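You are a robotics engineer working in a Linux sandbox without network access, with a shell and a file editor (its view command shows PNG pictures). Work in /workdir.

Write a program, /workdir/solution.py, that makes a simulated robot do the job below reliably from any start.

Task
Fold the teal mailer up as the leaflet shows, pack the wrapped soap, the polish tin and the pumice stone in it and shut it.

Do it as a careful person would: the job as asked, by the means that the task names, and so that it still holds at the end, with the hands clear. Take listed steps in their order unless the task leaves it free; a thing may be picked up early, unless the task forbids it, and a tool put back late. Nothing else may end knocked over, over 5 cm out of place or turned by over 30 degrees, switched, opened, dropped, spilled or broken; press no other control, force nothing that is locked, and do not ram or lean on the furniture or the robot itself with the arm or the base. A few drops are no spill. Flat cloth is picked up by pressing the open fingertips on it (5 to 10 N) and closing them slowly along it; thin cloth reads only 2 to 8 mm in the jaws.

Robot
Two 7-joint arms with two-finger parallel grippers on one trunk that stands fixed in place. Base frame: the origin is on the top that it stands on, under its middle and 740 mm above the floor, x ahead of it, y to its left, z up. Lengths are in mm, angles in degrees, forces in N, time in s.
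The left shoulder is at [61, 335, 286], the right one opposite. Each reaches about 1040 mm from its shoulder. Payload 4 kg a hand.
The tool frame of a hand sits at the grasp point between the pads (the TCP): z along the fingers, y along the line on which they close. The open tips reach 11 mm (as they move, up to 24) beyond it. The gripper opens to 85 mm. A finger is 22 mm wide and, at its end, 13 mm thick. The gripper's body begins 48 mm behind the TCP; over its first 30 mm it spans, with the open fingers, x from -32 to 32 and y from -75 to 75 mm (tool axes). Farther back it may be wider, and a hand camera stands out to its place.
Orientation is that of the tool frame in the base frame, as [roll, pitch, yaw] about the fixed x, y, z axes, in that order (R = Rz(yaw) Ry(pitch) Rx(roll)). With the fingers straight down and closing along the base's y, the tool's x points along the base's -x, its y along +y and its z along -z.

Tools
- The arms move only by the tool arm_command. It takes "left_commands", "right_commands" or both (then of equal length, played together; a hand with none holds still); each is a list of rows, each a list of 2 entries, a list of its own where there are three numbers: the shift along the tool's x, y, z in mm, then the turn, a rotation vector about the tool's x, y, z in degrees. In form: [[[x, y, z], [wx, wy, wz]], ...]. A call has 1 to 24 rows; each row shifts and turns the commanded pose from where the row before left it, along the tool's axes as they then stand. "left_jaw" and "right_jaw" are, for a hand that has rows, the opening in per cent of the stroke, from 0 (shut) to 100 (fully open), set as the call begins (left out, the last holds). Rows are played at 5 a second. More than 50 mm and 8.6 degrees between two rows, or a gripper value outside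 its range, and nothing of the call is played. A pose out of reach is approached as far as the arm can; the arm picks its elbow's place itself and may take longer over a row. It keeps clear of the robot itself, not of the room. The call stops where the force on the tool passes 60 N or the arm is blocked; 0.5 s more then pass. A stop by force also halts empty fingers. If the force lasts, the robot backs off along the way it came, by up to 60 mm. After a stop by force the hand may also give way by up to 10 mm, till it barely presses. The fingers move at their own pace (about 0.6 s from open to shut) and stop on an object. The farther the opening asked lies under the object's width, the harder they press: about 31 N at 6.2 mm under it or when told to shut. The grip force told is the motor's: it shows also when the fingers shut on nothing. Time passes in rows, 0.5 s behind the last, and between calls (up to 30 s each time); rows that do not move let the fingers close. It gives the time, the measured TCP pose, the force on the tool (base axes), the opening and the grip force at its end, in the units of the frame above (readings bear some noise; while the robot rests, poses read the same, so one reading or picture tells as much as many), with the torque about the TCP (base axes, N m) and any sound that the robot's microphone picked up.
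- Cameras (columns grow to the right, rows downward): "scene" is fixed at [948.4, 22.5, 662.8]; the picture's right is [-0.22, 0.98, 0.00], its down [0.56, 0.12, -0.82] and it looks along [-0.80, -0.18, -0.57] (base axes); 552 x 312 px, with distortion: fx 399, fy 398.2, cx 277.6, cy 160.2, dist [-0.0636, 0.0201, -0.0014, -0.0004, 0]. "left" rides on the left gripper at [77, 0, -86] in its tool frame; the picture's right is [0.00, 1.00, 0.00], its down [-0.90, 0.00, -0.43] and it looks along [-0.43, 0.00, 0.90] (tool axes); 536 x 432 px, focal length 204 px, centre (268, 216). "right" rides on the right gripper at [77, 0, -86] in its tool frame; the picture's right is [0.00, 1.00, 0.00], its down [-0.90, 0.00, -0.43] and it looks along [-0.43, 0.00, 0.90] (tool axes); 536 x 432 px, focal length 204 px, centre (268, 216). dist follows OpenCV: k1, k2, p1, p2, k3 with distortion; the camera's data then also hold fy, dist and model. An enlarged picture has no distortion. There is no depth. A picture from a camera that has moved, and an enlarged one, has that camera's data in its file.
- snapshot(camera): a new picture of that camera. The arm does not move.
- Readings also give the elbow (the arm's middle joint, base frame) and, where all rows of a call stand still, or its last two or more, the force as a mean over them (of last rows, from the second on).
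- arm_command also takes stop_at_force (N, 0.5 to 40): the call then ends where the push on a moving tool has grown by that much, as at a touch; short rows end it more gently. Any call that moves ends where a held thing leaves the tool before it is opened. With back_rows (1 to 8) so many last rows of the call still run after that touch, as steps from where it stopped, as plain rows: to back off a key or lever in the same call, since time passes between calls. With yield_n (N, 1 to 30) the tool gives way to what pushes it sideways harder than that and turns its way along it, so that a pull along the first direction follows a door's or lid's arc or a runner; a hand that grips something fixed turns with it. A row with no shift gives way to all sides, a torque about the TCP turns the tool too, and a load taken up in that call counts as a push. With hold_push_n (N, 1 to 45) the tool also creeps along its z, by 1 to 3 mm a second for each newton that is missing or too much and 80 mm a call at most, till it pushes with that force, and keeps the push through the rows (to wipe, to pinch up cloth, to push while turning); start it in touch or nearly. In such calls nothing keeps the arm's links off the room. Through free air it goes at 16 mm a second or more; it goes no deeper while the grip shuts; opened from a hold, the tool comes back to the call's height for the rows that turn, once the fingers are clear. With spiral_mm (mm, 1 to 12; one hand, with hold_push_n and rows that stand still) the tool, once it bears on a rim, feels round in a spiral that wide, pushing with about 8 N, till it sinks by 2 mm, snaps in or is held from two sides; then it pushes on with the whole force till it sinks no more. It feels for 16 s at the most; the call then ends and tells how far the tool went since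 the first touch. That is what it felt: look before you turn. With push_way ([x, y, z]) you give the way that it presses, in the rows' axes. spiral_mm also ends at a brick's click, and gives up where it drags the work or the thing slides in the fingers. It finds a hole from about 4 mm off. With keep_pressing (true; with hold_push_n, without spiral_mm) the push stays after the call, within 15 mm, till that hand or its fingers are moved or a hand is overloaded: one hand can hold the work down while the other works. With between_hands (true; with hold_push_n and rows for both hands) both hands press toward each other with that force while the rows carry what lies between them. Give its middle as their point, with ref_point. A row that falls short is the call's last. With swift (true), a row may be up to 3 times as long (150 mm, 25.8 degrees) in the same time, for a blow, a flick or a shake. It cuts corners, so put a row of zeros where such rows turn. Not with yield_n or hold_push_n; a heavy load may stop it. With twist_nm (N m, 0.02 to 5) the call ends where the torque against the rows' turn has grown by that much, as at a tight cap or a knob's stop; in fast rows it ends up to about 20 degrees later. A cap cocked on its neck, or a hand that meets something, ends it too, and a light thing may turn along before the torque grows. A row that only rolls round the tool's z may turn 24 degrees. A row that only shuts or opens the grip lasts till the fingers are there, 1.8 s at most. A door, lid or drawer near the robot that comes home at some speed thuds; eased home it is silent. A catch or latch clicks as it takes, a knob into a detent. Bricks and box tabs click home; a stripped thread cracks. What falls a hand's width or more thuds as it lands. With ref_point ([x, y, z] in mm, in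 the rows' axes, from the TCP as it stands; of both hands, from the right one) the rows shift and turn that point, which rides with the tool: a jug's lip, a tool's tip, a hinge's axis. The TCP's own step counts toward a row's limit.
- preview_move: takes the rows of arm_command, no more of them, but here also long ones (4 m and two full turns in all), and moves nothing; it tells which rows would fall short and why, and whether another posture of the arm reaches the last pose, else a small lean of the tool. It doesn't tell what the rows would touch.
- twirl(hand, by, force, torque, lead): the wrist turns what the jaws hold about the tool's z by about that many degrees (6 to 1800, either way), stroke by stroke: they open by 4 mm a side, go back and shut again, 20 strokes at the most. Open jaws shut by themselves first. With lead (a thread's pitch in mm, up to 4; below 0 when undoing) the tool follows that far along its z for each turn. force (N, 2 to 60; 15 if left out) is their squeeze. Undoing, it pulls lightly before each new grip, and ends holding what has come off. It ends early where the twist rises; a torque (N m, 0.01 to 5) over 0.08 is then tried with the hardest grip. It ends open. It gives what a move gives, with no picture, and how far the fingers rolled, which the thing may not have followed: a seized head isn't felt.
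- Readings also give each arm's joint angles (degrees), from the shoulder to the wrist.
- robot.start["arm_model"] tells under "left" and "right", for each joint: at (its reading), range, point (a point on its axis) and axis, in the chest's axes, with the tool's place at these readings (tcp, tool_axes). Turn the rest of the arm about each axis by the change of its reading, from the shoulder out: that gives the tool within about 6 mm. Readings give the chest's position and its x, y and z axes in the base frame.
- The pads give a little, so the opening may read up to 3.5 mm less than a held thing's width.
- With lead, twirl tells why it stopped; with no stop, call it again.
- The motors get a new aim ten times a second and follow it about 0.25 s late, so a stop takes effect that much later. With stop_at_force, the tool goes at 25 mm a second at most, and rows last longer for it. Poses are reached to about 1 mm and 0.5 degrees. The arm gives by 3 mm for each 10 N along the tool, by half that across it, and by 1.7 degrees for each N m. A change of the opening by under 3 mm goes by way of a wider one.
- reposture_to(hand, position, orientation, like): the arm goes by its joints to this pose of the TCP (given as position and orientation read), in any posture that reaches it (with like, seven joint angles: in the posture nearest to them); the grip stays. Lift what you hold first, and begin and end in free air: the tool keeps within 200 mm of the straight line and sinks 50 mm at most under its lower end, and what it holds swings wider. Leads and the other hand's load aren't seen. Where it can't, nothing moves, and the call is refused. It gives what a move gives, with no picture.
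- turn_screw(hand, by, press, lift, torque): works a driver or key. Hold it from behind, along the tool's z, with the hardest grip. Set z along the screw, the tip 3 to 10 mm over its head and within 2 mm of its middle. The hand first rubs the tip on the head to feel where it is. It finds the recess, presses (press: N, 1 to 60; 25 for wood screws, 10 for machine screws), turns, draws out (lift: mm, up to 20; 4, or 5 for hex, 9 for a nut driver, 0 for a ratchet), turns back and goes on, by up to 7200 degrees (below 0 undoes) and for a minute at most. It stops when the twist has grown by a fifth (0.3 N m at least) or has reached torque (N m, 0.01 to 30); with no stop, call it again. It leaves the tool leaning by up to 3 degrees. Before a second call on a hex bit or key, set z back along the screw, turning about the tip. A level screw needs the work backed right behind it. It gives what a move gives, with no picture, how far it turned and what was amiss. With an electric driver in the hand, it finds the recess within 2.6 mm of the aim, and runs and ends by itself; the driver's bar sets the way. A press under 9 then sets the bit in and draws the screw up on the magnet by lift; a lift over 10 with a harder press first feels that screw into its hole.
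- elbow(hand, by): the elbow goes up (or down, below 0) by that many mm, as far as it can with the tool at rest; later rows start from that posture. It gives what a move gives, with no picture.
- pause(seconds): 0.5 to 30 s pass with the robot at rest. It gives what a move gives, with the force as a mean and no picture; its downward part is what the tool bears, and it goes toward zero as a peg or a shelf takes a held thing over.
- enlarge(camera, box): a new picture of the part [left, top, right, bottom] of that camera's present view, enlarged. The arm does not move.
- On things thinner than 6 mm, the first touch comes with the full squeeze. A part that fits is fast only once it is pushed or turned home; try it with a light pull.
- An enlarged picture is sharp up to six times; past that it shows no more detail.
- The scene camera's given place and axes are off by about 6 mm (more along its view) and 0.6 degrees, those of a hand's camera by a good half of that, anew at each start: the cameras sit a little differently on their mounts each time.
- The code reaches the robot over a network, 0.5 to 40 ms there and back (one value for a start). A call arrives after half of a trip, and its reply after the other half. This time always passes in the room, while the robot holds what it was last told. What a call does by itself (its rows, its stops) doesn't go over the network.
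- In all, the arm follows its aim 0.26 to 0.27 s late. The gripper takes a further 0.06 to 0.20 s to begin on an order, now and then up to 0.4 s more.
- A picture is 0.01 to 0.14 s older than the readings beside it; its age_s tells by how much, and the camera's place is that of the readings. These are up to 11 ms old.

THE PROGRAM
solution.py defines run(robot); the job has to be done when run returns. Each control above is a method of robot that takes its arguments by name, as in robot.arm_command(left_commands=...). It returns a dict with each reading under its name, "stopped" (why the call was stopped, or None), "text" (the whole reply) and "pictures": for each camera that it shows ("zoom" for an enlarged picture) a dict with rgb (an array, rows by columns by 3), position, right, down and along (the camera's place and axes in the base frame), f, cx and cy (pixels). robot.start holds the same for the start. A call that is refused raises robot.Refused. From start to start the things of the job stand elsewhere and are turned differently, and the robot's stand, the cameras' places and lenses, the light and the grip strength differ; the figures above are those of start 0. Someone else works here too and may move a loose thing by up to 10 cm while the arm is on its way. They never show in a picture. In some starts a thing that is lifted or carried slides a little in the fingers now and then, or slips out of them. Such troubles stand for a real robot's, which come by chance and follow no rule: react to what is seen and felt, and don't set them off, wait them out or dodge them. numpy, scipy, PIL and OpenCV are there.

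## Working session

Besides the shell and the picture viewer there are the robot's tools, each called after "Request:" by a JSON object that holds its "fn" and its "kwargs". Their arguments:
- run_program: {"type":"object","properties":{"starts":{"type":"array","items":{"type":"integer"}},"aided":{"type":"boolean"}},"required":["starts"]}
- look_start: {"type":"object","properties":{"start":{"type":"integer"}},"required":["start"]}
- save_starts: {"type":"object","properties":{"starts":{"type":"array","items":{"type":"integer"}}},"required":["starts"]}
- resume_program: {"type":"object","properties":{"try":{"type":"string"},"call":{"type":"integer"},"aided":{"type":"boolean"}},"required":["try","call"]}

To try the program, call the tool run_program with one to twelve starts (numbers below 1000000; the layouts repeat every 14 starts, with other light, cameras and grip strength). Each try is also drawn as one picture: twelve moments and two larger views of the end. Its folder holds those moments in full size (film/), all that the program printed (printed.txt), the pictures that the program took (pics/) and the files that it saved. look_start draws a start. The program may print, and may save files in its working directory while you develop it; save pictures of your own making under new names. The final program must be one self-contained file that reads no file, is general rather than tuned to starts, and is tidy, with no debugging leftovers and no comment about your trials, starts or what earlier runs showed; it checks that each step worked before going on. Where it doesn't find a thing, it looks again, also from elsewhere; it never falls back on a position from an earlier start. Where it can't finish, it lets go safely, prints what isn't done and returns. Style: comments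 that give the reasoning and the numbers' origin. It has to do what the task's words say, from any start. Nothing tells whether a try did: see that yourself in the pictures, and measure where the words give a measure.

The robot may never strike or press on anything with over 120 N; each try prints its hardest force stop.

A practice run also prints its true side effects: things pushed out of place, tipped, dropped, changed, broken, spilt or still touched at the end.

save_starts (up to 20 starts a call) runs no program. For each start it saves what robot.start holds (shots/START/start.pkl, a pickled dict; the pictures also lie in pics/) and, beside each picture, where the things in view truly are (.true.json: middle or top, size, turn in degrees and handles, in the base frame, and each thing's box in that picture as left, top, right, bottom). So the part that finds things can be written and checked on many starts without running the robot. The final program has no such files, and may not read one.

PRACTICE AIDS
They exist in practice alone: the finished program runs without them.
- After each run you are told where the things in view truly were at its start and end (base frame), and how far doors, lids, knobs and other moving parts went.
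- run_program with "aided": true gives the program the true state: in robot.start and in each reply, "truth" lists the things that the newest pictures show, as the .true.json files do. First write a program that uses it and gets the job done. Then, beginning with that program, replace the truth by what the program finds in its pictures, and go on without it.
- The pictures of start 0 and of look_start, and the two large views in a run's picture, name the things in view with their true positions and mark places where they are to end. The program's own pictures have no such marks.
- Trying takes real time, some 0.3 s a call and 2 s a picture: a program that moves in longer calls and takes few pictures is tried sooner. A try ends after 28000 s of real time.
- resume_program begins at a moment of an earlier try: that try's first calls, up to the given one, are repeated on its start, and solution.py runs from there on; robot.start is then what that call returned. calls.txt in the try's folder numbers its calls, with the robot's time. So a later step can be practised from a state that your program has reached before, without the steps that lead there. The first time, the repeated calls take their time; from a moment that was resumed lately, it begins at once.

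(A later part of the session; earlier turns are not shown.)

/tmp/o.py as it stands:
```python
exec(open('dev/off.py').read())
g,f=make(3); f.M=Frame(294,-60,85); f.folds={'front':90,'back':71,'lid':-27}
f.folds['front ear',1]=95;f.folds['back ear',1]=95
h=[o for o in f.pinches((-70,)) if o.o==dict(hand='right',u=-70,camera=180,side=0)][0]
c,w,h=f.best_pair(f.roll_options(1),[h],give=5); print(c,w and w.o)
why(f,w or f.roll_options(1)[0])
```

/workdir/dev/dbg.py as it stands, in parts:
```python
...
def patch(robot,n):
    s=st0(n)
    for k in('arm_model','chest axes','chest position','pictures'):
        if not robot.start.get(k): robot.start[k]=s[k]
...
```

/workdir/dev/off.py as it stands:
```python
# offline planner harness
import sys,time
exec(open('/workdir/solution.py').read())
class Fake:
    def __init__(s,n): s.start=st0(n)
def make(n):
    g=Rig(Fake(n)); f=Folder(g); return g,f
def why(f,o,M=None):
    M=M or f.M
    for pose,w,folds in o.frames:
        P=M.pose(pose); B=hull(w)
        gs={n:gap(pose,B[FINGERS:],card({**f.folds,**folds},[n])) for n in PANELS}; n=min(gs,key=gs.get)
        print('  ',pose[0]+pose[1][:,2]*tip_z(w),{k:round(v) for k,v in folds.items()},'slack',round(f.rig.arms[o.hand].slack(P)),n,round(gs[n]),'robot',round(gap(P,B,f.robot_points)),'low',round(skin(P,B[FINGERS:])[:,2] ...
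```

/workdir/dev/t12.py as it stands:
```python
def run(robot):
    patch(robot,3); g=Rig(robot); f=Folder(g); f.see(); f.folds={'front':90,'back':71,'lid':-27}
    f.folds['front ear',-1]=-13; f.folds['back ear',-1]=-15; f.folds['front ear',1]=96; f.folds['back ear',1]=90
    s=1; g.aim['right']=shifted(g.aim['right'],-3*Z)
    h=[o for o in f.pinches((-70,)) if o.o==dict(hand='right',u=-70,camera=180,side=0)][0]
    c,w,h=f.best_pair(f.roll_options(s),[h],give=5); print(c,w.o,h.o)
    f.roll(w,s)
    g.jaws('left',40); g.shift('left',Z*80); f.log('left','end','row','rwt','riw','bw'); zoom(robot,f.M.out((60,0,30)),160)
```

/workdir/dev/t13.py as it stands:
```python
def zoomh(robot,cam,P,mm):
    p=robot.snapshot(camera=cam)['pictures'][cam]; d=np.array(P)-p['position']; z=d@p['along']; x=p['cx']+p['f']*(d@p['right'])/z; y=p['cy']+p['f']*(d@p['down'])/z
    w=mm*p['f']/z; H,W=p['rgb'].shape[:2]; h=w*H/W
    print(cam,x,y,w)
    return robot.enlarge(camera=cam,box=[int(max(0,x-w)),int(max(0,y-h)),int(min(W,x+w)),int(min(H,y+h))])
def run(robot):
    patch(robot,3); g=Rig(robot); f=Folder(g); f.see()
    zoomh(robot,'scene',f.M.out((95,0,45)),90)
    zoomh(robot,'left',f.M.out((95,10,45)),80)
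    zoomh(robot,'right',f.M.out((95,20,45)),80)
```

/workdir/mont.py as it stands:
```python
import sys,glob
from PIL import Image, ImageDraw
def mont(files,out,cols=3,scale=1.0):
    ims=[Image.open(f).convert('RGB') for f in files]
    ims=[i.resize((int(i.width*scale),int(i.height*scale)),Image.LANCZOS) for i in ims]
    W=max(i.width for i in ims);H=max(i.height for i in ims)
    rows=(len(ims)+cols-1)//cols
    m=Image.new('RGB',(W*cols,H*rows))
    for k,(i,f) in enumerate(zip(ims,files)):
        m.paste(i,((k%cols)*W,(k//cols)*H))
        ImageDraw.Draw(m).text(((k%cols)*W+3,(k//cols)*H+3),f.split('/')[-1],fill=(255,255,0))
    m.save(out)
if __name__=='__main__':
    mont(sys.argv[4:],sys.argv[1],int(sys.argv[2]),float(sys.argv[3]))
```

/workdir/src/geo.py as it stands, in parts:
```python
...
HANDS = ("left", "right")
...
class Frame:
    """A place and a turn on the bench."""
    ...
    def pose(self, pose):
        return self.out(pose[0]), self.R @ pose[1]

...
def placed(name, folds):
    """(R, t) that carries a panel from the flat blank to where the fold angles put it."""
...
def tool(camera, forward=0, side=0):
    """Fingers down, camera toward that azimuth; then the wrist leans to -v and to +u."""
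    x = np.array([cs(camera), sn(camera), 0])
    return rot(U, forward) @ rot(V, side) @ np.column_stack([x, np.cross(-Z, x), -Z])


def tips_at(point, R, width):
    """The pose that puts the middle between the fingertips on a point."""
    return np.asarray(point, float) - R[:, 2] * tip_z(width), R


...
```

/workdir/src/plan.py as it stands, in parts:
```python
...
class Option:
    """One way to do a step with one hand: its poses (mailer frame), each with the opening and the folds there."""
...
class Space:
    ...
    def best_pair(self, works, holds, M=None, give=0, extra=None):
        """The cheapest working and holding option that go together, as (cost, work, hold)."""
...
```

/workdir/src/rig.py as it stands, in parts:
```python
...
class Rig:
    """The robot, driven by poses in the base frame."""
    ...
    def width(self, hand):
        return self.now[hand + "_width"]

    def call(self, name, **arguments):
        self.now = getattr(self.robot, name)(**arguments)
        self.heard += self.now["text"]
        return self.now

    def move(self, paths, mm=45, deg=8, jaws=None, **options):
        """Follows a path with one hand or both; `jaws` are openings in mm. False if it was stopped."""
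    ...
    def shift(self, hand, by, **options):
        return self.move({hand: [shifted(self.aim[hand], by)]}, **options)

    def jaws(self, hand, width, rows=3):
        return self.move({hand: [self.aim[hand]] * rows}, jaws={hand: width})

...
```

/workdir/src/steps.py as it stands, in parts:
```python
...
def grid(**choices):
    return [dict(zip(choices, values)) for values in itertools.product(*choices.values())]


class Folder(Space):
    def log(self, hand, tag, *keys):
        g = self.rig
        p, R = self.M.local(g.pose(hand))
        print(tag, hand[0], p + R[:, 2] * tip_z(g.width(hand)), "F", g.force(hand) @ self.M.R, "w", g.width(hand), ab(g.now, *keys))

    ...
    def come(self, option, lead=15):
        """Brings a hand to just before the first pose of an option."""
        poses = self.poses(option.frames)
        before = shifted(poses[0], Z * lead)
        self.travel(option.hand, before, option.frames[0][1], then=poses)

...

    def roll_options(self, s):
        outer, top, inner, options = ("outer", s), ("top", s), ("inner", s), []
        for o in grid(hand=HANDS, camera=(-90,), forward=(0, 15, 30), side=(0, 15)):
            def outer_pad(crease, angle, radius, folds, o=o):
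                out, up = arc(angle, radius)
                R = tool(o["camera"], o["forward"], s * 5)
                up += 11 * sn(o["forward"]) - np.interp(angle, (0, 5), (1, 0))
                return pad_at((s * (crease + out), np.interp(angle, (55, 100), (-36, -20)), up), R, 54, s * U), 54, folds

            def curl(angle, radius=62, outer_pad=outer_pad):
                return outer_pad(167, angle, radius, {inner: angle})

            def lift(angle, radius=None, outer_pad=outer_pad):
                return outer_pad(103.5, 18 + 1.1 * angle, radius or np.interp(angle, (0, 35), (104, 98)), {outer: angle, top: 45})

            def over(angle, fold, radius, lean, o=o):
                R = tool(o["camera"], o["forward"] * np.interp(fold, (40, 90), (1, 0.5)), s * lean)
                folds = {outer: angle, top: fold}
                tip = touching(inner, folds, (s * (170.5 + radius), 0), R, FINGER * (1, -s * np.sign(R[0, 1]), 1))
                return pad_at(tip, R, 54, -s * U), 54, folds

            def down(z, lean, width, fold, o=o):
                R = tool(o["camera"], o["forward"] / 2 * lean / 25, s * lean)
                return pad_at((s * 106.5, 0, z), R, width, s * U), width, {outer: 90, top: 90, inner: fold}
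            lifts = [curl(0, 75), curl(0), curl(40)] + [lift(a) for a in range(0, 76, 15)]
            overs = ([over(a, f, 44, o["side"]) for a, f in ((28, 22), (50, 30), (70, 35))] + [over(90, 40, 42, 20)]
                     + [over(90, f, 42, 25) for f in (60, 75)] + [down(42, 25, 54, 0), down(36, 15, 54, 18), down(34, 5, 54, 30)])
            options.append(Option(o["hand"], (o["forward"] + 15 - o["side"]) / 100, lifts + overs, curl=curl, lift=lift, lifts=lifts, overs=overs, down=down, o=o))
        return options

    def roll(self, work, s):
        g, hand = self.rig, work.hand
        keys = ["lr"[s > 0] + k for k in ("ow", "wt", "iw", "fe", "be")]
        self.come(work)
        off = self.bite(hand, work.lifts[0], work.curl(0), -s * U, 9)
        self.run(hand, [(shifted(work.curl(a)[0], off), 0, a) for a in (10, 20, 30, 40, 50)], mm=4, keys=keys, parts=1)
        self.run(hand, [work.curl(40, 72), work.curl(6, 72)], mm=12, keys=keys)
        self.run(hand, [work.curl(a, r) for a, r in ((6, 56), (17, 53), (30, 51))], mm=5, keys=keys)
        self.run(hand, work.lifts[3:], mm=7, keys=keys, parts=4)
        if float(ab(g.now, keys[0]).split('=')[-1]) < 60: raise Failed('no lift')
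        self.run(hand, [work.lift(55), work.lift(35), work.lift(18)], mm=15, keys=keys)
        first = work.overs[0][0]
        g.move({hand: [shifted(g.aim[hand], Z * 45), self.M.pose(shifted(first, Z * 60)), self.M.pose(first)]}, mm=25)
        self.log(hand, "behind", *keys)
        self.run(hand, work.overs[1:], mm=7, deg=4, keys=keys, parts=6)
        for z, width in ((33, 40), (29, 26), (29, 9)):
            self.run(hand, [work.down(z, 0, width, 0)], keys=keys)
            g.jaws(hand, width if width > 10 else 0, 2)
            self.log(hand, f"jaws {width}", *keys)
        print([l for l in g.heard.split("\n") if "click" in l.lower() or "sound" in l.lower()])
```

Request:
{"fn": "resume_program", "kwargs": {"try": "runs/039_start3", "call": 138, "aided": true}}

```text
start 3: the program ran to its end; ended at 276 s after 6 calls; force stops 0; side effects: set box front is still touched; set box right side is still touched; set box right inner is still touched; picture: runs/040_start3/film.png
truly, at the start (base frame, mm): teal mailer middle [266.0, -64.0, 2.0], turned 79.0 degrees; wrapped soap middle [292.0, 239.0, 9.0], turned -12.0 degrees; teal mailer inside top [263.0, -63.0, 3.0], turned 79.0 degrees; polish tin middle [206.0, 323.0, 9.0], turned -16.0 degrees; pumice stone middle [157.0, 201.0, 9.0], turned 19.0 degrees; teal mailer right front ear middle [375.0, 42.0, 2.0], turned to -0.0 degrees (shut 90.0, open 0.0); teal mailer front wall middle [352.0, -81.0, 2.0], turned to -0.0 degrees (shut 90.0, open 0.0); teal mailer right outer wall middle [292.0, 67.0, 2.0], turned to 0.0 degrees (shut 90.0, open 0.0); teal mailer right wall top middle [299.0, 100.0, 2.0], turned to 0.0 degrees (shut 90.0, open 0.0); teal mailer right inner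 wall middle [306.0, 133.0, 2.0], turned to 0.0 degrees (shut 90.0, open 0.0); teal mailer right back ear middle [207.0, 75.0, 2.0], turned to 0.0 degrees (shut 90.0, open 0.0); teal mailer back wall middle [181.0, -47.0, 2.0], turned to -0.0 degrees (shut 90.0, open 0.0); teal mailer left front ear middle [326.0, -203.0, 2.0], turned to -0.0 degrees (shut 90.0, open 0.0); terminal cap middle [295.0, 395.0, 13.0], turned 90.0 degrees; teal mailer left outer wall middle [240.0, -196.0, 2.0], turned to -0.0 degrees (shut 90.0, open 0.0); terminal cap middle [295.0, 450.0, 13.0], turned 90.0 degrees
truly, at the end (base frame, mm): teal mailer middle [294.0, -52.0, 2.0], turned 84.0 degrees; wrapped soap middle [292.0, 239.0, 9.0], turned -12.0 degrees; teal mailer inside top [290.0, -51.0, 3.0], turned 84.0 degrees; polish tin middle [206.0, 323.0, 9.0], turned -16.0 degrees; pumice stone middle [157.0, 201.0, 9.0], turned 19.0 degrees; teal mailer right inner wall middle [303.0, 30.0, 45.0], turned to 115.1 degrees (shut 90.0, open 0.0); teal mailer right wall top middle [305.0, 50.0, 66.0], turned to 27.2 degrees (shut 90.0, open 0.0); teal mailer right outer wall middle [305.0, 51.0, 32.0], turned to 89.6 degrees (shut 90.0, open 0.0); teal mailer right front ear middle [336.0, 42.0, 31.0], turned to 96.0 degrees (shut 90.0, open 0.0); teal mailer right back ear middle [264.0, 52.0, 37.0], turned to 89.3 degrees (shut 90.0, open 0.0); teal mailer left front ear middle [343.0, -182.0, 31.0], turned to -12.6 degrees (shut 90.0, open 0.0); teal mailer front wall middle [350.0, -58.0, 32.0], turned to 89.7 degrees (shut 90.0, open 0.0); teal mailer left outer wall middle [280.0, -185.0, 2.0], turned to 0.1 degrees (shut 90.0, open 0.0); teal mailer back wall middle [229.0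, -45.0, 31.0], turned to 73.1 degrees (shut 90.0, open 0.0); teal mailer left wall top middle [277.0, -219.0, 2.0], turned to 0.3 degrees (shut 90.0, open 0.0); teal mailer left back ear middle [211.0, -168.0, 28.0], turned to -13.7 degrees (shut 90.0, open 0.0)
truly, parts that move: teal mailer right front ear turns from 90 (shut) to 0 (open) degrees: -0 at the start, -0 to 96.1 on the way, 96 at the end; teal mailer front wall turns from 90 (shut) to 0 (open) degrees: -0 at the start, -0 to 89.9 on the way, 89.7 at the end; teal mailer right outer wall turns from 90 (shut) to 0 (open) degrees: 0 at the start, 0 to 90.6 on the way, 89.6 at the end; teal mailer right wall top turns from 90 (shut) to 0 (open) degrees: 0 at the start, 0 to 27.2 on the way, 27.2 at the end; teal mailer right inner wall turns from 90 (shut) to 0 (open) degrees: 0 at the start, 0 to 118.7 on the way, 115.1 at the end; teal mailer right back ear turns from 90 (shut) to 0 (open) degrees: 0 at the start, 0 to 92 on the way, 89.3 at the end; teal mailer back wall turns from 90 (shut) to 0 (open) degrees: -0 at the start, -0 to 73.1 on the way, 73.1 at the end; teal mailer left front ear turns from 90 (shut) to 0 (open) degrees: -0 at the start, -12.6 to -0 on the way, -12.6 at the end
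scene 281.3191342067561 193.9980686599269 27.08848817888935
left 259.9391391090708 274.9817925412186 130.84531002820552
right 348.88990031328456 413.4377045328806 86.90763478880694
```

```bash
cd /workdir; ls runs/040_start3/pics; python3 mont.py pics/m.png 2 1.2 runs/040_start3/pics/*zoom.png runs/040_start3/pics/*right.png
```

```text
180_scene.json
180_scene.png
181_zoom.json
181_zoom.png
182_left.json
182_left.png
183_zoom.json
183_zoom.png
184_right.json
184_right.png
185_zoom.json
185_zoom.png
```

View /workdir/pics/m.png

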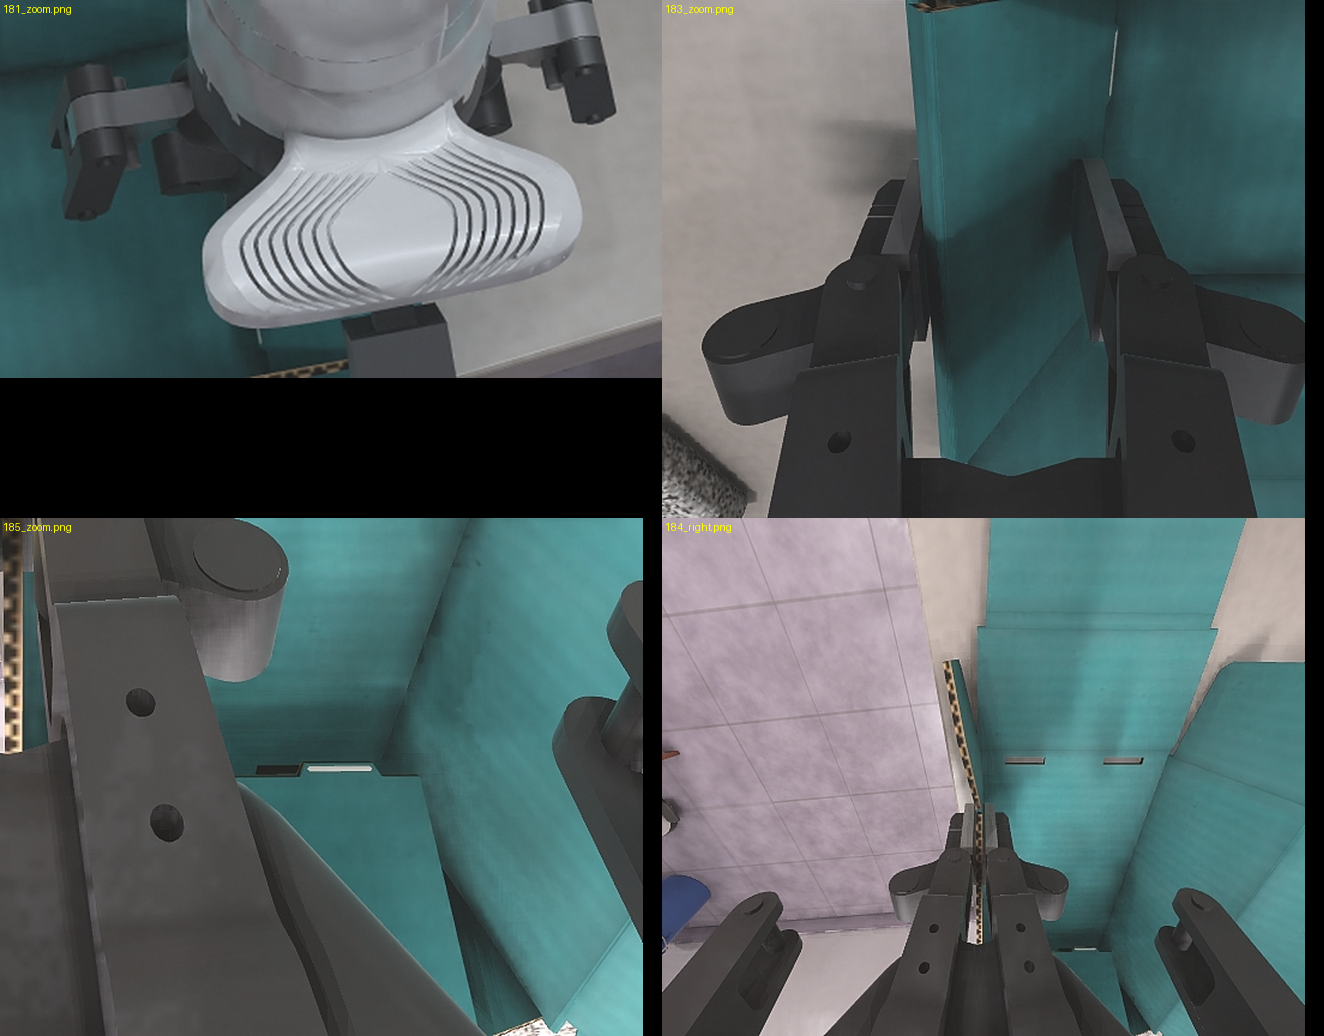

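```bash
cd /workdir; sed -n '111,131p' runs/039_start3/calls.txt | tr '\n' ';'; python3 - <<'EOF'
s=open('src/steps.py').read()
a=s.index("            overs = ([over("); b=s.index("            options.append(Option(o[\"hand\"], (o[\"forward\"] + 15")
s=s[:a]+'''            overs = ([over(a, f, r, o["side"]) for a, f, r in ((28, 22, 42), (50, 28, 36), (72, 30, 26))] + [over(90, 35, 14, 20)]
                     + [over(90, f, r, 25) for f, r in ((55, 17), (75, 24), (92, 33))] + [down(38, 22, 54, 10), down(35, 14, 54, 20), down(34, 5, 54, 30)])
'''+s[b:]
s=s.replace("folds = {outer: angle, top: fold}\n","folds = {outer: angle, top: max(0, fold - 25), inner: min(fold, 25)}\n")
s=s.replace("""        self.log(hand, "behind", *keys)
""","""        self.log(hand, "behind", *keys)
        self.roll2(work, s)

    def roll2(self, work, s):
        g, hand = self.rig, work.hand
        keys = ["lr"[s > 0] + k for k in ("ow", "wt", "iw", "fe", "be")] + ["bw"]
""").replace("mm=7, deg=4, keys=keys, parts=6","mm=6, deg=4, keys=keys, parts=9")
open('src/steps.py','w').write(s)
s=open('dev/t12.py').read()
s=s.replace("f.roll(w,s)","f.run('left',w.overs[:1]); f.roll2(w,s)")
open('dev/t13.py','w').write(s)
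EOF
./mk dev/t13.py; python3 /tmp/o.py | sed -n '1p;11,30p'
```

```text
111 230.2 s preview_move;112 231.4 s arm_command;113 232.9 s arm_command;114 234.5 s arm_command;115 235.6 s arm_command;116 236.7 s arm_command;117 237.9 s arm_command;118 241.4 s arm_command;119 243.2 s arm_command;120 245.7 s arm_command;121 247.7 s arm_command;122 250.2 s arm_command;123 251.7 s arm_command;124 253.3 s arm_command;125 255.6 s arm_command;126 258.1 s arm_command;127 262.3 s arm_command;128 265.0 s arm_command;129 266.0 s arm_command;130 266.9 s arm_command;131 268.1 s arm_command;built
0.9981028897042948 {'hand': 'left', 'camera': -90, 'forward': 0, 'side': 15}
   [240.9   0.   37. ] {('outer', 1): 28, ('top', 1): 0, ('inner', 1): 22} slack 21 ('inner', 1) 15 robot 50 low 64
   [198.6   0.   77.3] {('outer', 1): 50, ('top', 1): 3, ('inner', 1): 25} slack 43 ('inner', 1) 23 robot 50 low 105
   [154.    0.   85.9] {('outer', 1): 72, ('top', 1): 5, ('inner', 1): 25} slack 61 ('inner', 1) 20 robot 50 low 113
   [124.    0.   73.6] {('outer', 1): 90, ('top', 1): 10, ('inner', 1): 25} slack 55 ('inner', 1) 24 robot 50 low 95
   [112.3   0.   68.1] {('outer', 1): 90, ('top', 1): 30, ('inner', 1): 25} slack 44 ('inner', 1) 41 robot 50 low 83
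   [100.2   0.   62.4] {('outer', 1): 90, ('top', 1): 50, ('inner', 1): 25} slack 48 ('inner', 1) 43 robot 50 low 78
   [89.   0.  53.5] {('outer', 1): 90, ('top', 1): 67, ('inner', 1): 25} slack 51 ('outer', 1) 31 robot 50 low 69
   [81.5 -0.  48.1] {('outer', 1): 90, ('top', 1): 90, ('inner', 1): 10} slack 62 ('outer', 1) 23 robot 50 low 67
   [80.3 -0.  41.5] {('outer', 1): 90, ('top', 1): 90, ('inner', 1): 20} slack 89 ('outer', 1) 19 robot 50 low 70
   [79.6 -0.  36.4] {('outer', 1): 90, ('top', 1): 90, ('inner', 1): 30} slack 123 ('outer', 1) 16 robot 50 low 75
```

Request:
{"fn": "resume_program", "kwargs": {"try": "runs/039_start3", "call": 126, "aided": true}}

```text
start 3: the program ran to its end; ended at 287 s after 20 calls; force stops 0; side effects: set box front is still touched; picture: runs/041_start3/film.png
truly, at the start (base frame, mm): teal mailer middle [266.0, -64.0, 2.0], turned 79.0 degrees; wrapped soap middle [292.0, 239.0, 9.0], turned -12.0 degrees; teal mailer inside top [263.0, -63.0, 3.0], turned 79.0 degrees; polish tin middle [206.0, 323.0, 9.0], turned -16.0 degrees; pumice stone middle [157.0, 201.0, 9.0], turned 19.0 degrees; teal mailer right front ear middle [375.0, 42.0, 2.0], turned to -0.0 degrees (shut 90.0, open 0.0); teal mailer front wall middle [352.0, -81.0, 2.0], turned to -0.0 degrees (shut 90.0, open 0.0); teal mailer right outer wall middle [292.0, 67.0, 2.0], turned to 0.0 degrees (shut 90.0, open 0.0); teal mailer right wall top middle [299.0, 100.0, 2.0], turned to 0.0 degrees (shut 90.0, open 0.0); teal mailer right inner wall middle [306.0, 133.0, 2.0], turned to 0.0 degrees (shut 90.0, open 0.0); teal mailer right back ear middle [207.0, 75.0, 2.0], turned to 0.0 degrees (shut 90.0, open 0.0);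 teal mailer back wall middle [181.0, -47.0, 2.0], turned to -0.0 degrees (shut 90.0, open 0.0); teal mailer left front ear middle [326.0, -203.0, 2.0], turned to -0.0 degrees (shut 90.0, open 0.0); terminal cap middle [295.0, 395.0, 13.0], turned 90.0 degrees; teal mailer left outer wall middle [240.0, -196.0, 2.0], turned to -0.0 degrees (shut 90.0, open 0.0); terminal cap middle [295.0, 450.0, 13.0], turned 90.0 degrees
truly, at the end (base frame, mm): teal mailer middle [293.0, -58.0, 2.0], turned 85.0 degrees; wrapped soap middle [292.0, 239.0, 9.0], turned -12.0 degrees; teal mailer inside top [289.0, -58.0, 3.0], turned 85.0 degrees; polish tin middle [206.0, 323.0, 9.0], turned -16.0 degrees; pumice stone middle [157.0, 201.0, 9.0], turned 19.0 degrees; teal mailer left front ear middle [344.0, -188.0, 31.0], turned to -12.6 degrees (shut 90.0, open 0.0); teal mailer right inner wall middle [304.0, 61.0, 74.0], turned to 63.1 degrees (shut 90.0, open 0.0); teal mailer front wall middle [350.0, -63.0, 32.0], turned to 89.8 degrees (shut 90.0, open 0.0); teal mailer right wall top middle [307.0, 84.0, 53.0], turned to 27.6 degrees (shut 90.0, open 0.0); teal mailer left outer wall middle [281.0, -192.0, 2.0], turned to 0.1 degrees (shut 90.0, open 0.0); teal mailer right back ear middle [262.0, 47.0, 36.0], turned to 85.6 degrees (shut 90.0, open 0.0); teal mailer right front ear middle [334.0, 36.0, 31.0], turned to 96.1 degrees (shut 90.0, open 0.0); teal mailer right outer wall middle [305.0, 64.0, 25.0], turned to 51.3 degrees (shut 90.0, open 0.0); teal mailer left wall top middle [278.0, -225.0, 2.0], turned to 0.3 degrees (shut 90.0, open 0.0); teal mailer left back ear middle [212.0, -175.0, 28.0], turned to -13.7 degrees (shut 90.0, open 0.0); teal mailer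 back wall middle [229.0, -52.0, 31.0], turned to 73.9 degrees (shut 90.0, open 0.0)
truly, parts that move: teal mailer right front ear turns from 90 (shut) to 0 (open) degrees: -0 at the start, -0 to 96.8 on the way, 96.1 at the end; teal mailer front wall turns from 90 (shut) to 0 (open) degrees: -0 at the start, -0 to 89.9 on the way, 89.8 at the end; teal mailer right outer wall turns from 90 (shut) to 0 (open) degrees: 0 at the start, 0 to 90.6 on the way, 51.3 at the end; teal mailer right wall top turns from 90 (shut) to 0 (open) degrees: 0 at the start, 0 to 56.8 on the way, 27.6 at the end; teal mailer right inner wall turns from 90 (shut) to 0 (open) degrees: 0 at the start, 0 to 109.2 on the way, 63.1 at the end; teal mailer right back ear turns from 90 (shut) to 0 (open) degrees: 0 at the start, 0 to 98.6 on the way, 85.6 at the end; teal mailer back wall turns from 90 (shut) to 0 (open) degrees: -0 at the start, -0 to 73.9 on the way, 73.9 at the end; teal mailer left front ear turns from 90 (shut) to 0 (open) degrees: -0 at the start, -12.6 to -0 on the way, -12.6 at the end
ft', 'camera': -90, 'forward': 0, 'side': 15} {'hand': 'right', 'u': -70, 'camera': 180, 'side': 0}
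[28, 0, 22] l [240.6  -0.5  36.8] F [ 0.6  0.6 -0.4] w 53.9 M=[294.0, -58.0, 2.0],85.0,0 
[50, 3, 25] l [197.7  -0.4  77.8] F [ 0.6 -0.1  0.5] w 53.9 M=[294.0, -58.0, 2.0],85.0,0 row=50.3 rwt=4.5 riw=20.0 rfe=96.0 rbe=90.0 bw=72.1
[72, 5, 25] l [153.7   0.1  86.2] F [ 0.6 -0.6 -0.5] w 53.9 M=[293.0, -58.0, 2.0],85.0,0 row=72.8 rwt=6.4 riw=23.0 rfe=96.0 rbe=90.0 bw=None
[90, 10, 25] l [123.3  -0.4  74.7] F [1.1 0.4 0.8] w 53.9 M=[293.0, -58.0, 2.0],85.0,0 row=90.6 rwt=9.5 riw=27.8 rfe=96.0 rbe=91.1 bw=None
[90, 30, 25] l [112.6  -0.2  68.8] F [1.8 0.4 1.5] w 54.4 M=[293.0, -59.0, 2.0],85.0,0 row=90.6 rwt=16.0 riw=37.6 rfe=96.2 rbe=91.7 bw=None
[90, 50, 25] l [100.3   0.4  64.2] F [ 2.  -0.2  2.6] w 56.1 M=[293.0, -59.0, 2.0],85.0,0 row=90.6 rwt=28.6 riw=41.3 rfe=96.8 rbe=93.0 bw=72.1
[90, 67, 25] l [89.3  0.2 55.8] F [1.8 0.2 2.3] w 56.8 M=[293.0, -59.0, 2.0],85.0,0 row=90.6 rwt=46.4 riw=41.3 rfe=96.8 rbe=95.8 bw=72.1
[90, 90, 10] l [81.9 -0.4 50.5] F [2.1 0.5 3.6] w 57.7 M=[293.0, -59.0, 2.0],85.0,0 row=90.6 rwt=56.8 riw=40.9 rfe=96.8 rbe=98.6 bw=72.2
[90, 90, 20] l [79.5 -0.7 44.1] F [ 0.5 -0.7  2.4] w 58.3 M=[293.0, -59.0, 2.0],85.0,0 row=90.6 rwt=53.7 riw=55.4 rfe=96.8 rbe=97.6 bw=72.1
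[90, 90, 30] l [78.6 -0.6 39.4] F [2.8 0.5 5.9] w 59.1 M=[293.0, -59.0, 2.0],85.0,0 row=90.6 rwt=50.9 riw=65.0 rfe=96.8 rbe=96.5 bw=72.2
    stopped in row 2 (left hand): the held thing left the tool; the commanded pose is now the measured one
[90, 90, 0] l [85.1 -1.3 37.6] F [-2.7  0.9  5.5] w 57.8 M=[293.0, -58.0, 2.0],85.0,0 row=89.2 rwt=46.0 riw=82.0 rfe=96.1 rbe=91.7 bw=72.1
jaws 40 l [85.6 -1.4 36.4] F [-1.   1.1  8.1] w 46.3 M=[293.0, -58.0, 2.0],85.0,0 row=88.9 rwt=36.2 riw=102.8 rfe=96.1 rbe=89.1 bw=72.5
[90, 90, 0] l [87.3 -2.1 35.9] F [-6.6  0.5  9.4] w 45.8 M=[294.0, -57.0, 2.0],85.0,0 row=88.9 rwt=35.9 riw=104.0 rfe=96.1 rbe=89.1 bw=72.6
jaws 26 l [88.3 -2.  35.9] F [-4.4  2.3 11.5] w 44.3 M=[294.0, -56.0, 2.0],85.0,0 row=89.1 rwt=34.6 riw=107.3 rfe=96.1 rbe=89.2 bw=72.8
[90, 90, 0] l [93.  -2.5 40. ] F [-10.4   1.8  19.7] w 37.1 M=[294.0, -54.0, 2.0],84.0,0 row=89.2 rwt=34.6 riw=108.8 rfe=96.1 rbe=89.2 bw=73.2
jaws 9 l [93.2 -2.5 40. ] F [-8.7  0.9 21.4] w 36.6 M=[294.0, -54.0, 2.0],84.0,0 row=89.2 rwt=35.1 riw=109.2 rfe=96.1 rbe=89.2 bw=73.5
[]
end l [101.4  -1.7 107.7] F [ 0.5 -0.1 -0.4] w 40.4 M=[293.0, -58.0, 2.0],85.0,0 row=51.3 rwt=27.6 riw=63.1 bw=None
```

```bash
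cd /workdir; python3 - <<'EOF'
s=open('src/steps.py').read()
s=s.replace("    def roll_options(self, s):","""    def nudge_options(self, s):
        options = []
        for o in grid(hand=HANDS, turn=(0, 45), side=(0, 15), forward=(10, 25)):
            R = tool(90 - s * (o["turn"] + 90), o["forward"], s * o["side"])
            frames = []
            for wall, above in ((70, 12), (70, 0), (80, 0), (90, 0), (93, 0)):
                Q, t = placed(("back ear", s), {"back": wall, ("back ear", s): 90})
                edge = Q @ (s * 142, 103.2, 1.5) + t
                frames.append((tips_at(edge + (0, -4, above), R, 0), 0, {"back": min(wall, 90)}))
            options.append(Option(o["hand"], (o["turn"] / 3 + o["side"] + o["forward"]) / 100, frames, o=o))
        return options

    def nudge(self, work, s):
        g, hand = self.rig, work.hand
        self.come(work, 0)
        self.run(hand, work.frames[1:], mm=4, keys=["bw", "lr"[s > 0] + "be"], parts=2)
        g.shift(hand, Z * 25, mm=10)
        self.log(hand, "nudged", "bw")
        self.folds["back"] = 84

    def roll_options(self, s):""")
open('src/steps.py','w').write(s)
s=open('dev/t12.py').read()
s=s.replace("    c,w,h=f.best_pair(f.roll_options","    c,w,h=f.best_pair(f.nudge_options(s),[h],give=5); print(c,w.o); f.nudge(w,s)\n    c,w,h=f.best_pair(f.roll_options")
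open('dev/t13.py','w').write(s)
EOF
./mk dev/t13.py; cat >> /tmp/o.py <<'EOF'
c,w,h=f.best_pair(f.nudge_options(1),[h],give=5); print(c,w and w.o); why(f,w)
EOF
python3 /tmp/o.py | tail -6
```

```text
built
0.1 {'hand': 'left', 'turn': 0, 'side': 0, 'forward': 10}
   [100.   29.   71.7] {'back': 70} slack 39 floor 50 robot 50 low 110
   [100.   29.   59.7] {'back': 70} slack 39 ('wing', 1) 42 robot 50 low 98
   [100.   19.2  54.8] {'back': 80} slack 40 ('wing', 1) 26 robot 50 low 93
   [100.   10.5  48.2] {'back': 90} slack 41 ('wing', 1) 10 robot 50 low 86
   [100.    8.1  45.9] {'back': 90} slack 41 lid 11 robot 50 low 84
```

Request:
{"fn": "resume_program", "kwargs": {"try": "runs/035_start3", "call": 110, "aided": true}}

```text
start 3: the program ran to its end; ended at 292 s after 40 calls; force stops 0; side effects: set box front is still touched; picture: runs/042_start3/film.png
truly, at the start (base frame, mm): teal mailer middle [266.0, -64.0, 2.0], turned 79.0 degrees; wrapped soap middle [292.0, 239.0, 9.0], turned -12.0 degrees; teal mailer inside top [263.0, -63.0, 3.0], turned 79.0 degrees; polish tin middle [206.0, 323.0, 9.0], turned -16.0 degrees; pumice stone middle [157.0, 201.0, 9.0], turned 19.0 degrees; teal mailer right front ear middle [375.0, 42.0, 2.0], turned to -0.0 degrees (shut 90.0, open 0.0); teal mailer front wall middle [352.0, -81.0, 2.0], turned to -0.0 degrees (shut 90.0, open 0.0); teal mailer right outer wall middle [292.0, 67.0, 2.0], turned to 0.0 degrees (shut 90.0, open 0.0); teal mailer right wall top middle [299.0, 100.0, 2.0], turned to 0.0 degrees (shut 90.0, open 0.0); teal mailer right inner wall middle [306.0, 133.0, 2.0], turned to 0.0 degrees (shut 90.0, open 0.0); teal mailer right back ear middle [207.0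, 75.0, 2.0], turned to 0.0 degrees (shut 90.0, open 0.0); teal mailer back wall middle [181.0, -47.0, 2.0], turned to -0.0 degrees (shut 90.0, open 0.0); teal mailer left front ear middle [326.0, -203.0, 2.0], turned to -0.0 degrees (shut 90.0, open 0.0); terminal cap middle [295.0, 395.0, 13.0], turned 90.0 degrees; teal mailer left outer wall middle [240.0, -196.0, 2.0], turned to -0.0 degrees (shut 90.0, open 0.0); terminal cap middle [295.0, 450.0, 13.0], turned 90.0 degrees
truly, at the end (base frame, mm): teal mailer middle [293.0, -57.0, 2.0], turned 85.0 degrees; wrapped soap middle [292.0, 239.0, 9.0], turned -12.0 degrees; teal mailer inside top [289.0, -57.0, 3.0], turned 85.0 degrees; polish tin middle [206.0, 323.0, 9.0], turned -16.0 degrees; pumice stone middle [157.0, 201.0, 9.0], turned 19.0 degrees; teal mailer left front ear middle [344.0, -187.0, 31.0], turned to -12.6 degrees (shut 90.0, open 0.0); teal mailer right inner wall middle [303.0, 57.0, 71.0], turned to 44.7 degrees (shut 90.0, open 0.0); teal mailer front wall middle [350.0, -62.0, 32.0], turned to 89.8 degrees (shut 90.0, open 0.0); teal mailer right wall top middle [306.0, 83.0, 53.0], turned to 52.4 degrees (shut 90.0, open 0.0); teal mailer left outer wall middle [281.0, -191.0, 2.0], turned to 0.2 degrees (shut 90.0, open 0.0); teal mailer right back ear middle [266.0, 46.0, 34.0], turned to 87.7 degrees (shut 90.0, open 0.0); teal mailer right front ear middle [334.0, 40.0, 31.0], turned to 89.4 degrees (shut 90.0, open 0.0); teal mailer right outer wall middle [304.0, 65.0, 25.0], turned to 51.0 degrees (shut 90.0, open 0.0); teal mailer left wall top middle [278.0, -224.0, 2.0], turned to 0.2 degrees (shut 90.0, open 0.0); teal mailer left back ear middle [216.0, -175.0, 29.0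], turned to -13.7 degrees (shut 90.0, open 0.0); teal mailer back wall middle [232.0, -52.0, 32.0], turned to 81.4 degrees (shut 90.0, open 0.0)
truly, parts that move: teal mailer right front ear turns from 90 (shut) to 0 (open) degrees: -0 at the start, -0 to 96.1 on the way, 89.4 at the end; teal mailer front wall turns from 90 (shut) to 0 (open) degrees: -0 at the start, -0 to 89.9 on the way, 89.8 at the end; teal mailer right outer wall turns from 90 (shut) to 0 (open) degrees: 0 at the start, 0 to 90.6 on the way, 51 at the end; teal mailer right wall top turns from 90 (shut) to 0 (open) degrees: 0 at the start, 0 to 91.6 on the way, 52.4 at the end; teal mailer right inner wall turns from 90 (shut) to 0 (open) degrees: 0 at the start, 0 to 81.3 on the way, 44.7 at the end; teal mailer right back ear turns from 90 (shut) to 0 (open) degrees: 0 at the start, 0 to 94.6 on the way, 87.7 at the end; teal mailer back wall turns from 90 (shut) to 0 (open) degrees: -0 at the start, -0 to 92.4 on the way, 81.4 at the end; teal mailer left front ear turns from 90 (shut) to 0 (open) degrees: -0 at the start, -12.6 to -0 on the way, -12.6 at the end
.0, 2.0],85.0,0 row=38.0 rwt=16.0 riw=7.9 rfe=96.0 rbe=88.2
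behind l [240.4  -0.9  40.4] F [ 0.3 -0.7  0.6] w 54.1 M=[294.0, -58.0, 2.0],85.0,0 row=37.9 rwt=16.0 riw=7.9 rfe=None rbe=88.2
[50, 3, 25] l [197.8  -2.4  80.4] F [-0.4 -0.3 -0.1] w 54.1 M=[294.0, -58.0, 2.0],85.0,0 row=50.3 rwt=16.0 riw=7.9 rfe=96.0 rbe=88.2 bw=None
[72, 5, 25] l [152.7  -1.9  88.7] F [ 1.  -0.   0.6] w 54.1 M=[293.0, -58.0, 2.0],85.0,0 row=72.6 rwt=19.6 riw=9.2 rfe=96.0 rbe=88.2 bw=None
[90, 10, 25] l [124.3  -2.6  77.5] F [ 0.8  0.1 -0.1] w 54.1 M=[293.0, -58.0, 2.0],85.0,0 row=88.9 rwt=22.4 riw=10.5 rfe=96.0 rbe=89.3 bw=None
[90, 30, 25] l [112.3  -2.4  72.5] F [1.7 0.8 0.3] w 54.1 M=[293.0, -59.0, 2.0],85.0,0 row=90.6 rwt=30.9 riw=14.7 rfe=96.0 rbe=91.4 bw=None
[90, 50, 25] l [100.5  -2.4  66.6] F [1.9 0.1 1.7] w 55.2 M=[293.0, -59.0, 2.0],85.0,0 row=90.6 rwt=45.8 riw=18.4 rfe=96.1 rbe=91.5 bw=None
[90, 67, 25] l [88.1 -2.6 58.2] F [2.2 0.5 2.3] w 55.9 M=[293.0, -59.0, 2.0],85.0,0 row=90.6 rwt=61.8 riw=20.2 rfe=96.1 rbe=92.3 bw=81.1
[90, 90, 10] l [80.3 -2.9 53.1] F [ 0.7 -0.2  2.9] w 55.9 M=[293.0, -59.0, 2.0],85.0,0 row=90.6 rwt=71.8 riw=20.2 rfe=96.1 rbe=93.6 bw=81.5
[90, 90, 20] l [79.6 -2.6 46.8] F [ 1.  -0.4  3.4] w 55.9 M=[293.0, -59.0, 2.0],85.0,0 row=90.6 rwt=77.3 riw=28.7 rfe=96.1 rbe=94.1 bw=82.0
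[90, 90, 30] l [78.4 -2.4 41.1] F [-0.4 -0.2  2.4] w 55.0 M=[293.0, -59.0, 2.0],85.0,0 row=90.5 rwt=81.7 riw=34.2 rfe=96.1 rbe=94.6 bw=82.5
[90, 90, 0] l [83.6 -2.4 39.4] F [-0.3  0.4  1.5] w 54.2 M=[293.0, -59.0, 2.0],85.0,0 row=90.2 rwt=84.6 riw=37.0 rfe=96.1 rbe=94.3 bw=83.0
jaws 40 l [85.3 -2.8 36.4] F [ 0.7 -0.1 -0.1] w 40.1 M=[293.0, -58.0, 2.0],85.0,0 row=89.0 rwt=89.8 riw=41.2 rfe=95.5 rbe=91.4 bw=83.9
    stopped in row 2 (left hand): the held thing left the tool; the commanded pose is now the measured one
[90, 90, 0] l [93.4 -1.  31. ] F [-2.9 -1.  -0.3] w 41.2 M=[293.0, -57.0, 2.0],85.0,0 row=88.3 rwt=91.0 riw=51.8 rfe=90.3 rbe=89.2 bw=84.1
jaws 26 l [93.3 -0.8 29.4] F [-0.6  0.4  0.2] w 26.7 M=[294.0, -57.0, 2.0],85.0,0 row=88.7 rwt=91.2 riw=61.8 rfe=90.2 rbe=89.6 bw=84.2
[90, 90, 0] l [101.1  -1.2  29.2] F [-3.5  0.3 -0.4] w 26.4 M=[294.0, -56.0, 2.0],85.0,0 row=89.1 rwt=91.6 riw=71.3 rfe=90.1 rbe=89.8 bw=84.3
jaws 9 l [99.4 -1.1 29.8] F [-4.6 -0.4  1.1] w 17.9 M=[294.0, -55.0, 2.0],84.0,0 row=88.9 rwt=84.8 riw=81.3 rfe=89.4 rbe=89.3 bw=83.5
[]
end l [103.1   1.  110.7] F [-0.5 -0.3  0.3] w 40.6 M=[293.0, -57.0, 2.0],85.0,0 row=51.0 rwt=52.4 riw=44.7 bw=None
```

```bash
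cd /workdir; cut -c1-200 runs/042_start3/printed.txt | sed -n '1,4p'
```

```text
0.1 {'hand': 'left', 'turn': 0, 'side': 0, 'forward': 10}
[80] l [99.3 19.3 56.1] F [ 0.6 -1.1  3.1] w 0.0 M=[294.0, -58.0, 2.0],85.0,0 bw=81.2 rbe=90.3
[90] l [99.5  7.5 48.4] F [-1.1  0.1  5.9] w 0.0 M=[294.0, -58.0, 2.0],85.0,0 bw=92.4 rbe=90.3
nudged l [100.6   7.1  72.2] F [ 0.1 -1.1 -0.5] w 0.0 M=[294.0, -58.0, 2.0],85.0,0 bw=83.5
```

```bash
cd /workdir; tail -6 runs/042_start3/calls.txt; cat > dev/t14.py <<'EOF'
def run(robot):
    patch(robot,3); g=Rig(robot); f=Folder(g); f.M=Frame(294,-58,85); s=1; h='left'
    keys=['row','rwt','riw','bw']
    g.call('pause',seconds=2); f.log(h,'wait',*keys); print(g.now['left_grasp_force'])
    P=lambda lean,z=30,u=100.3: f.M.pose(tips_at((s*u,0,z),tool(-90,0,s*lean),10))
    for i in range(2):
        g.move({h:[P(-8)]},deg=4,jaws={h:g.width(h)+4}); f.log(h,'tilt',*keys)
        g.jaws(h,0,1); f.log(h,'shut',*keys)
        for a in (-3,2):
            g.move({h:[P(a)]},deg=2); f.log(h,f'roll {a}',*keys)
        if g.width(h)<11: break
    print([l for l in g.heard.split("\n") if "click" in l.lower() or "sound" in l.lower()])
    g.move({h:[P(0)]})
    g.jaws(h,40); f.log(h,'open',*keys)
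EOF
./mk dev/t14.py
```

```text
145 286.5 s arm_command
146 287.7 s arm_command
147 288.8 s arm_command
148 291.2 s arm_command
149 292.4 s arm_command
150 292.4 s enlarge
built
```

Request:
{"fn": "resume_program", "kwargs": {"try": "runs/042_start3", "call": 147, "aided": true}}

```text
start 3: the program ran to its end; ended at 299 s after 7 calls; force stops 0; side effects: set box front is still touched; set box right inner is still touched; picture: runs/043_start3/film.png
truly, at the start (base frame, mm): teal mailer middle [266.0, -64.0, 2.0], turned 79.0 degrees; wrapped soap middle [292.0, 239.0, 9.0], turned -12.0 degrees; teal mailer inside top [263.0, -63.0, 3.0], turned 79.0 degrees; polish tin middle [206.0, 323.0, 9.0], turned -16.0 degrees; pumice stone middle [157.0, 201.0, 9.0], turned 19.0 degrees; teal mailer right front ear middle [375.0, 42.0, 2.0], turned to -0.0 degrees (shut 90.0, open 0.0); teal mailer front wall middle [352.0, -81.0, 2.0], turned to -0.0 degrees (shut 90.0, open 0.0); teal mailer right outer wall middle [292.0, 67.0, 2.0], turned to 0.0 degrees (shut 90.0, open 0.0); teal mailer right wall top middle [299.0, 100.0, 2.0], turned to 0.0 degrees (shut 90.0, open 0.0); teal mailer right inner wall middle [306.0, 133.0, 2.0], turned to 0.0 degrees (shut 90.0, open 0.0); teal mailer right back ear middle [207.0, 75.0, 2.0], turned to 0.0 degrees (shut 90.0, open 0.0); teal mailer back wall middle [181.0, -47.0, 2.0], turned to -0.0 degrees (shut 90.0, open 0.0); teal mailer left front ear middle [326.0, -203.0, 2.0], turned to -0.0 degrees (shut 90.0, open 0.0); terminal cap middle [295.0, 395.0, 13.0], turned 90.0 degrees; teal mailer left outer wall middle [240.0, -196.0, 2.0], turned to -0.0 degrees (shut 90.0, open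 0.0); terminal cap middle [295.0, 450.0, 13.0], turned 90.0 degrees
truly, at the end (base frame, mm): teal mailer middle [293.0, -56.0, 2.0], turned 85.0 degrees; wrapped soap middle [292.0, 239.0, 9.0], turned -12.0 degrees; teal mailer inside top [289.0, -55.0, 3.0], turned 85.0 degrees; polish tin middle [206.0, 323.0, 9.0], turned -16.0 degrees; pumice stone middle [157.0, 201.0, 9.0], turned 19.0 degrees; teal mailer right wall top middle [302.0, 46.0, 64.0], turned to 64.8 degrees (shut 90.0, open 0.0); teal mailer right inner wall middle [300.0, 28.0, 40.0], turned to 85.0 degrees (shut 90.0, open 0.0); teal mailer right outer wall middle [302.0, 48.0, 32.0], turned to 87.7 degrees (shut 90.0, open 0.0); teal mailer right front ear middle [333.0, 41.0, 31.0], turned to 89.8 degrees (shut 90.0, open 0.0); teal mailer right back ear middle [267.0, 47.0, 34.0], turned to 89.1 degrees (shut 90.0, open 0.0); teal mailer left front ear middle [344.0, -185.0, 31.0], turned to -12.6 degrees (shut 90.0, open 0.0); teal mailer front wall middle [349.0, -61.0, 32.0], turned to 89.6 degrees (shut 90.0, open 0.0); teal mailer left outer wall middle [281.0, -189.0, 2.0], turned to 0.4 degrees (shut 90.0, open 0.0); teal mailer back wall middle [233.0, -50.0, 32.0], turned to 83.2 degrees (shut 90.0, open 0.0); teal mailer left wall top middle [278.0, -223.0, 2.0], turned to 0.2 degrees (shut 90.0, open 0.0); teal mailer left back ear middle [216.0, -174.0, 30.0], turned to -13.7 degrees (shut 90.0, open 0.0)
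truly, parts that move: teal mailer right front ear turns from 90 (shut) to 0 (open) degrees: -0 at the start, -0 to 96.1 on the way, 89.8 at the end; teal mailer front wall turns from 90 (shut) to 0 (open) degrees: -0 at the start, -0 to 89.9 on the way, 89.6 at the end; teal mailer right outer wall turns from 90 (shut) to 0 (open) degrees: 0 at the start, 0 to 90.6 on the way, 87.7 at the end; teal mailer right wall top turns from 90 (shut) to 0 (open) degrees: 0 at the start, 0 to 93.2 on the way, 64.8 at the end; teal mailer right inner wall turns from 90 (shut) to 0 (open) degrees: 0 at the start, 0 to 116 on the way, 85 at the end; teal mailer right back ear turns from 90 (shut) to 0 (open) degrees: 0 at the start, 0 to 94.5 on the way, 89.1 at the end; teal mailer back wall turns from 90 (shut) to 0 (open) degrees: -0 at the start, -0 to 92.4 on the way, 83.2 at the end; teal mailer left front ear turns from 90 (shut) to 0 (open) degrees: -0 at the start, -12.6 to -0 on the way, -12.6 at the end
wait l [97.8 -1.2 29. ] F [3.1 0.9 3.9] w 18.1 M=[293.0, -56.0, 2.0],85.0,0 row=89.2 rwt=84.4 riw=81.5 bw=83.6
25.0
tilt l [99.7  0.1 30.3] F [ 0.8 -0.  -0.6] w 23.3 M=[293.0, -56.0, 2.0],85.0,0 row=89.8 rwt=85.2 riw=79.4 bw=83.5
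shut l [100.1   0.7  31. ] F [6.6 0.6 4.4] w 14.5 M=[292.0, -58.0, 2.0],85.0,0 row=90.5 rwt=68.7 riw=106.8 bw=83.4
roll -3 l [100.2   0.5  30.6] F [ 4.2 -0.1  3.7] w 9.9 M=[292.0, -58.0, 2.0],85.0,0 row=90.4 rwt=65.1 riw=114.7 bw=83.4
roll 2 l [100.6   0.4  30.7] F [ 1.1 -0.9  0.5] w 9.0 M=[292.0, -57.0, 2.0],85.0,0 row=90.2 rwt=63.7 riw=116.0 bw=83.4
[]
open l [99.7  0.8 31.7] F [-0.8 -1.3  0.5] w 40.6 M=[293.0, -56.0, 2.0],85.0,0 row=87.7 rwt=64.8 riw=85.0 bw=83.2
```

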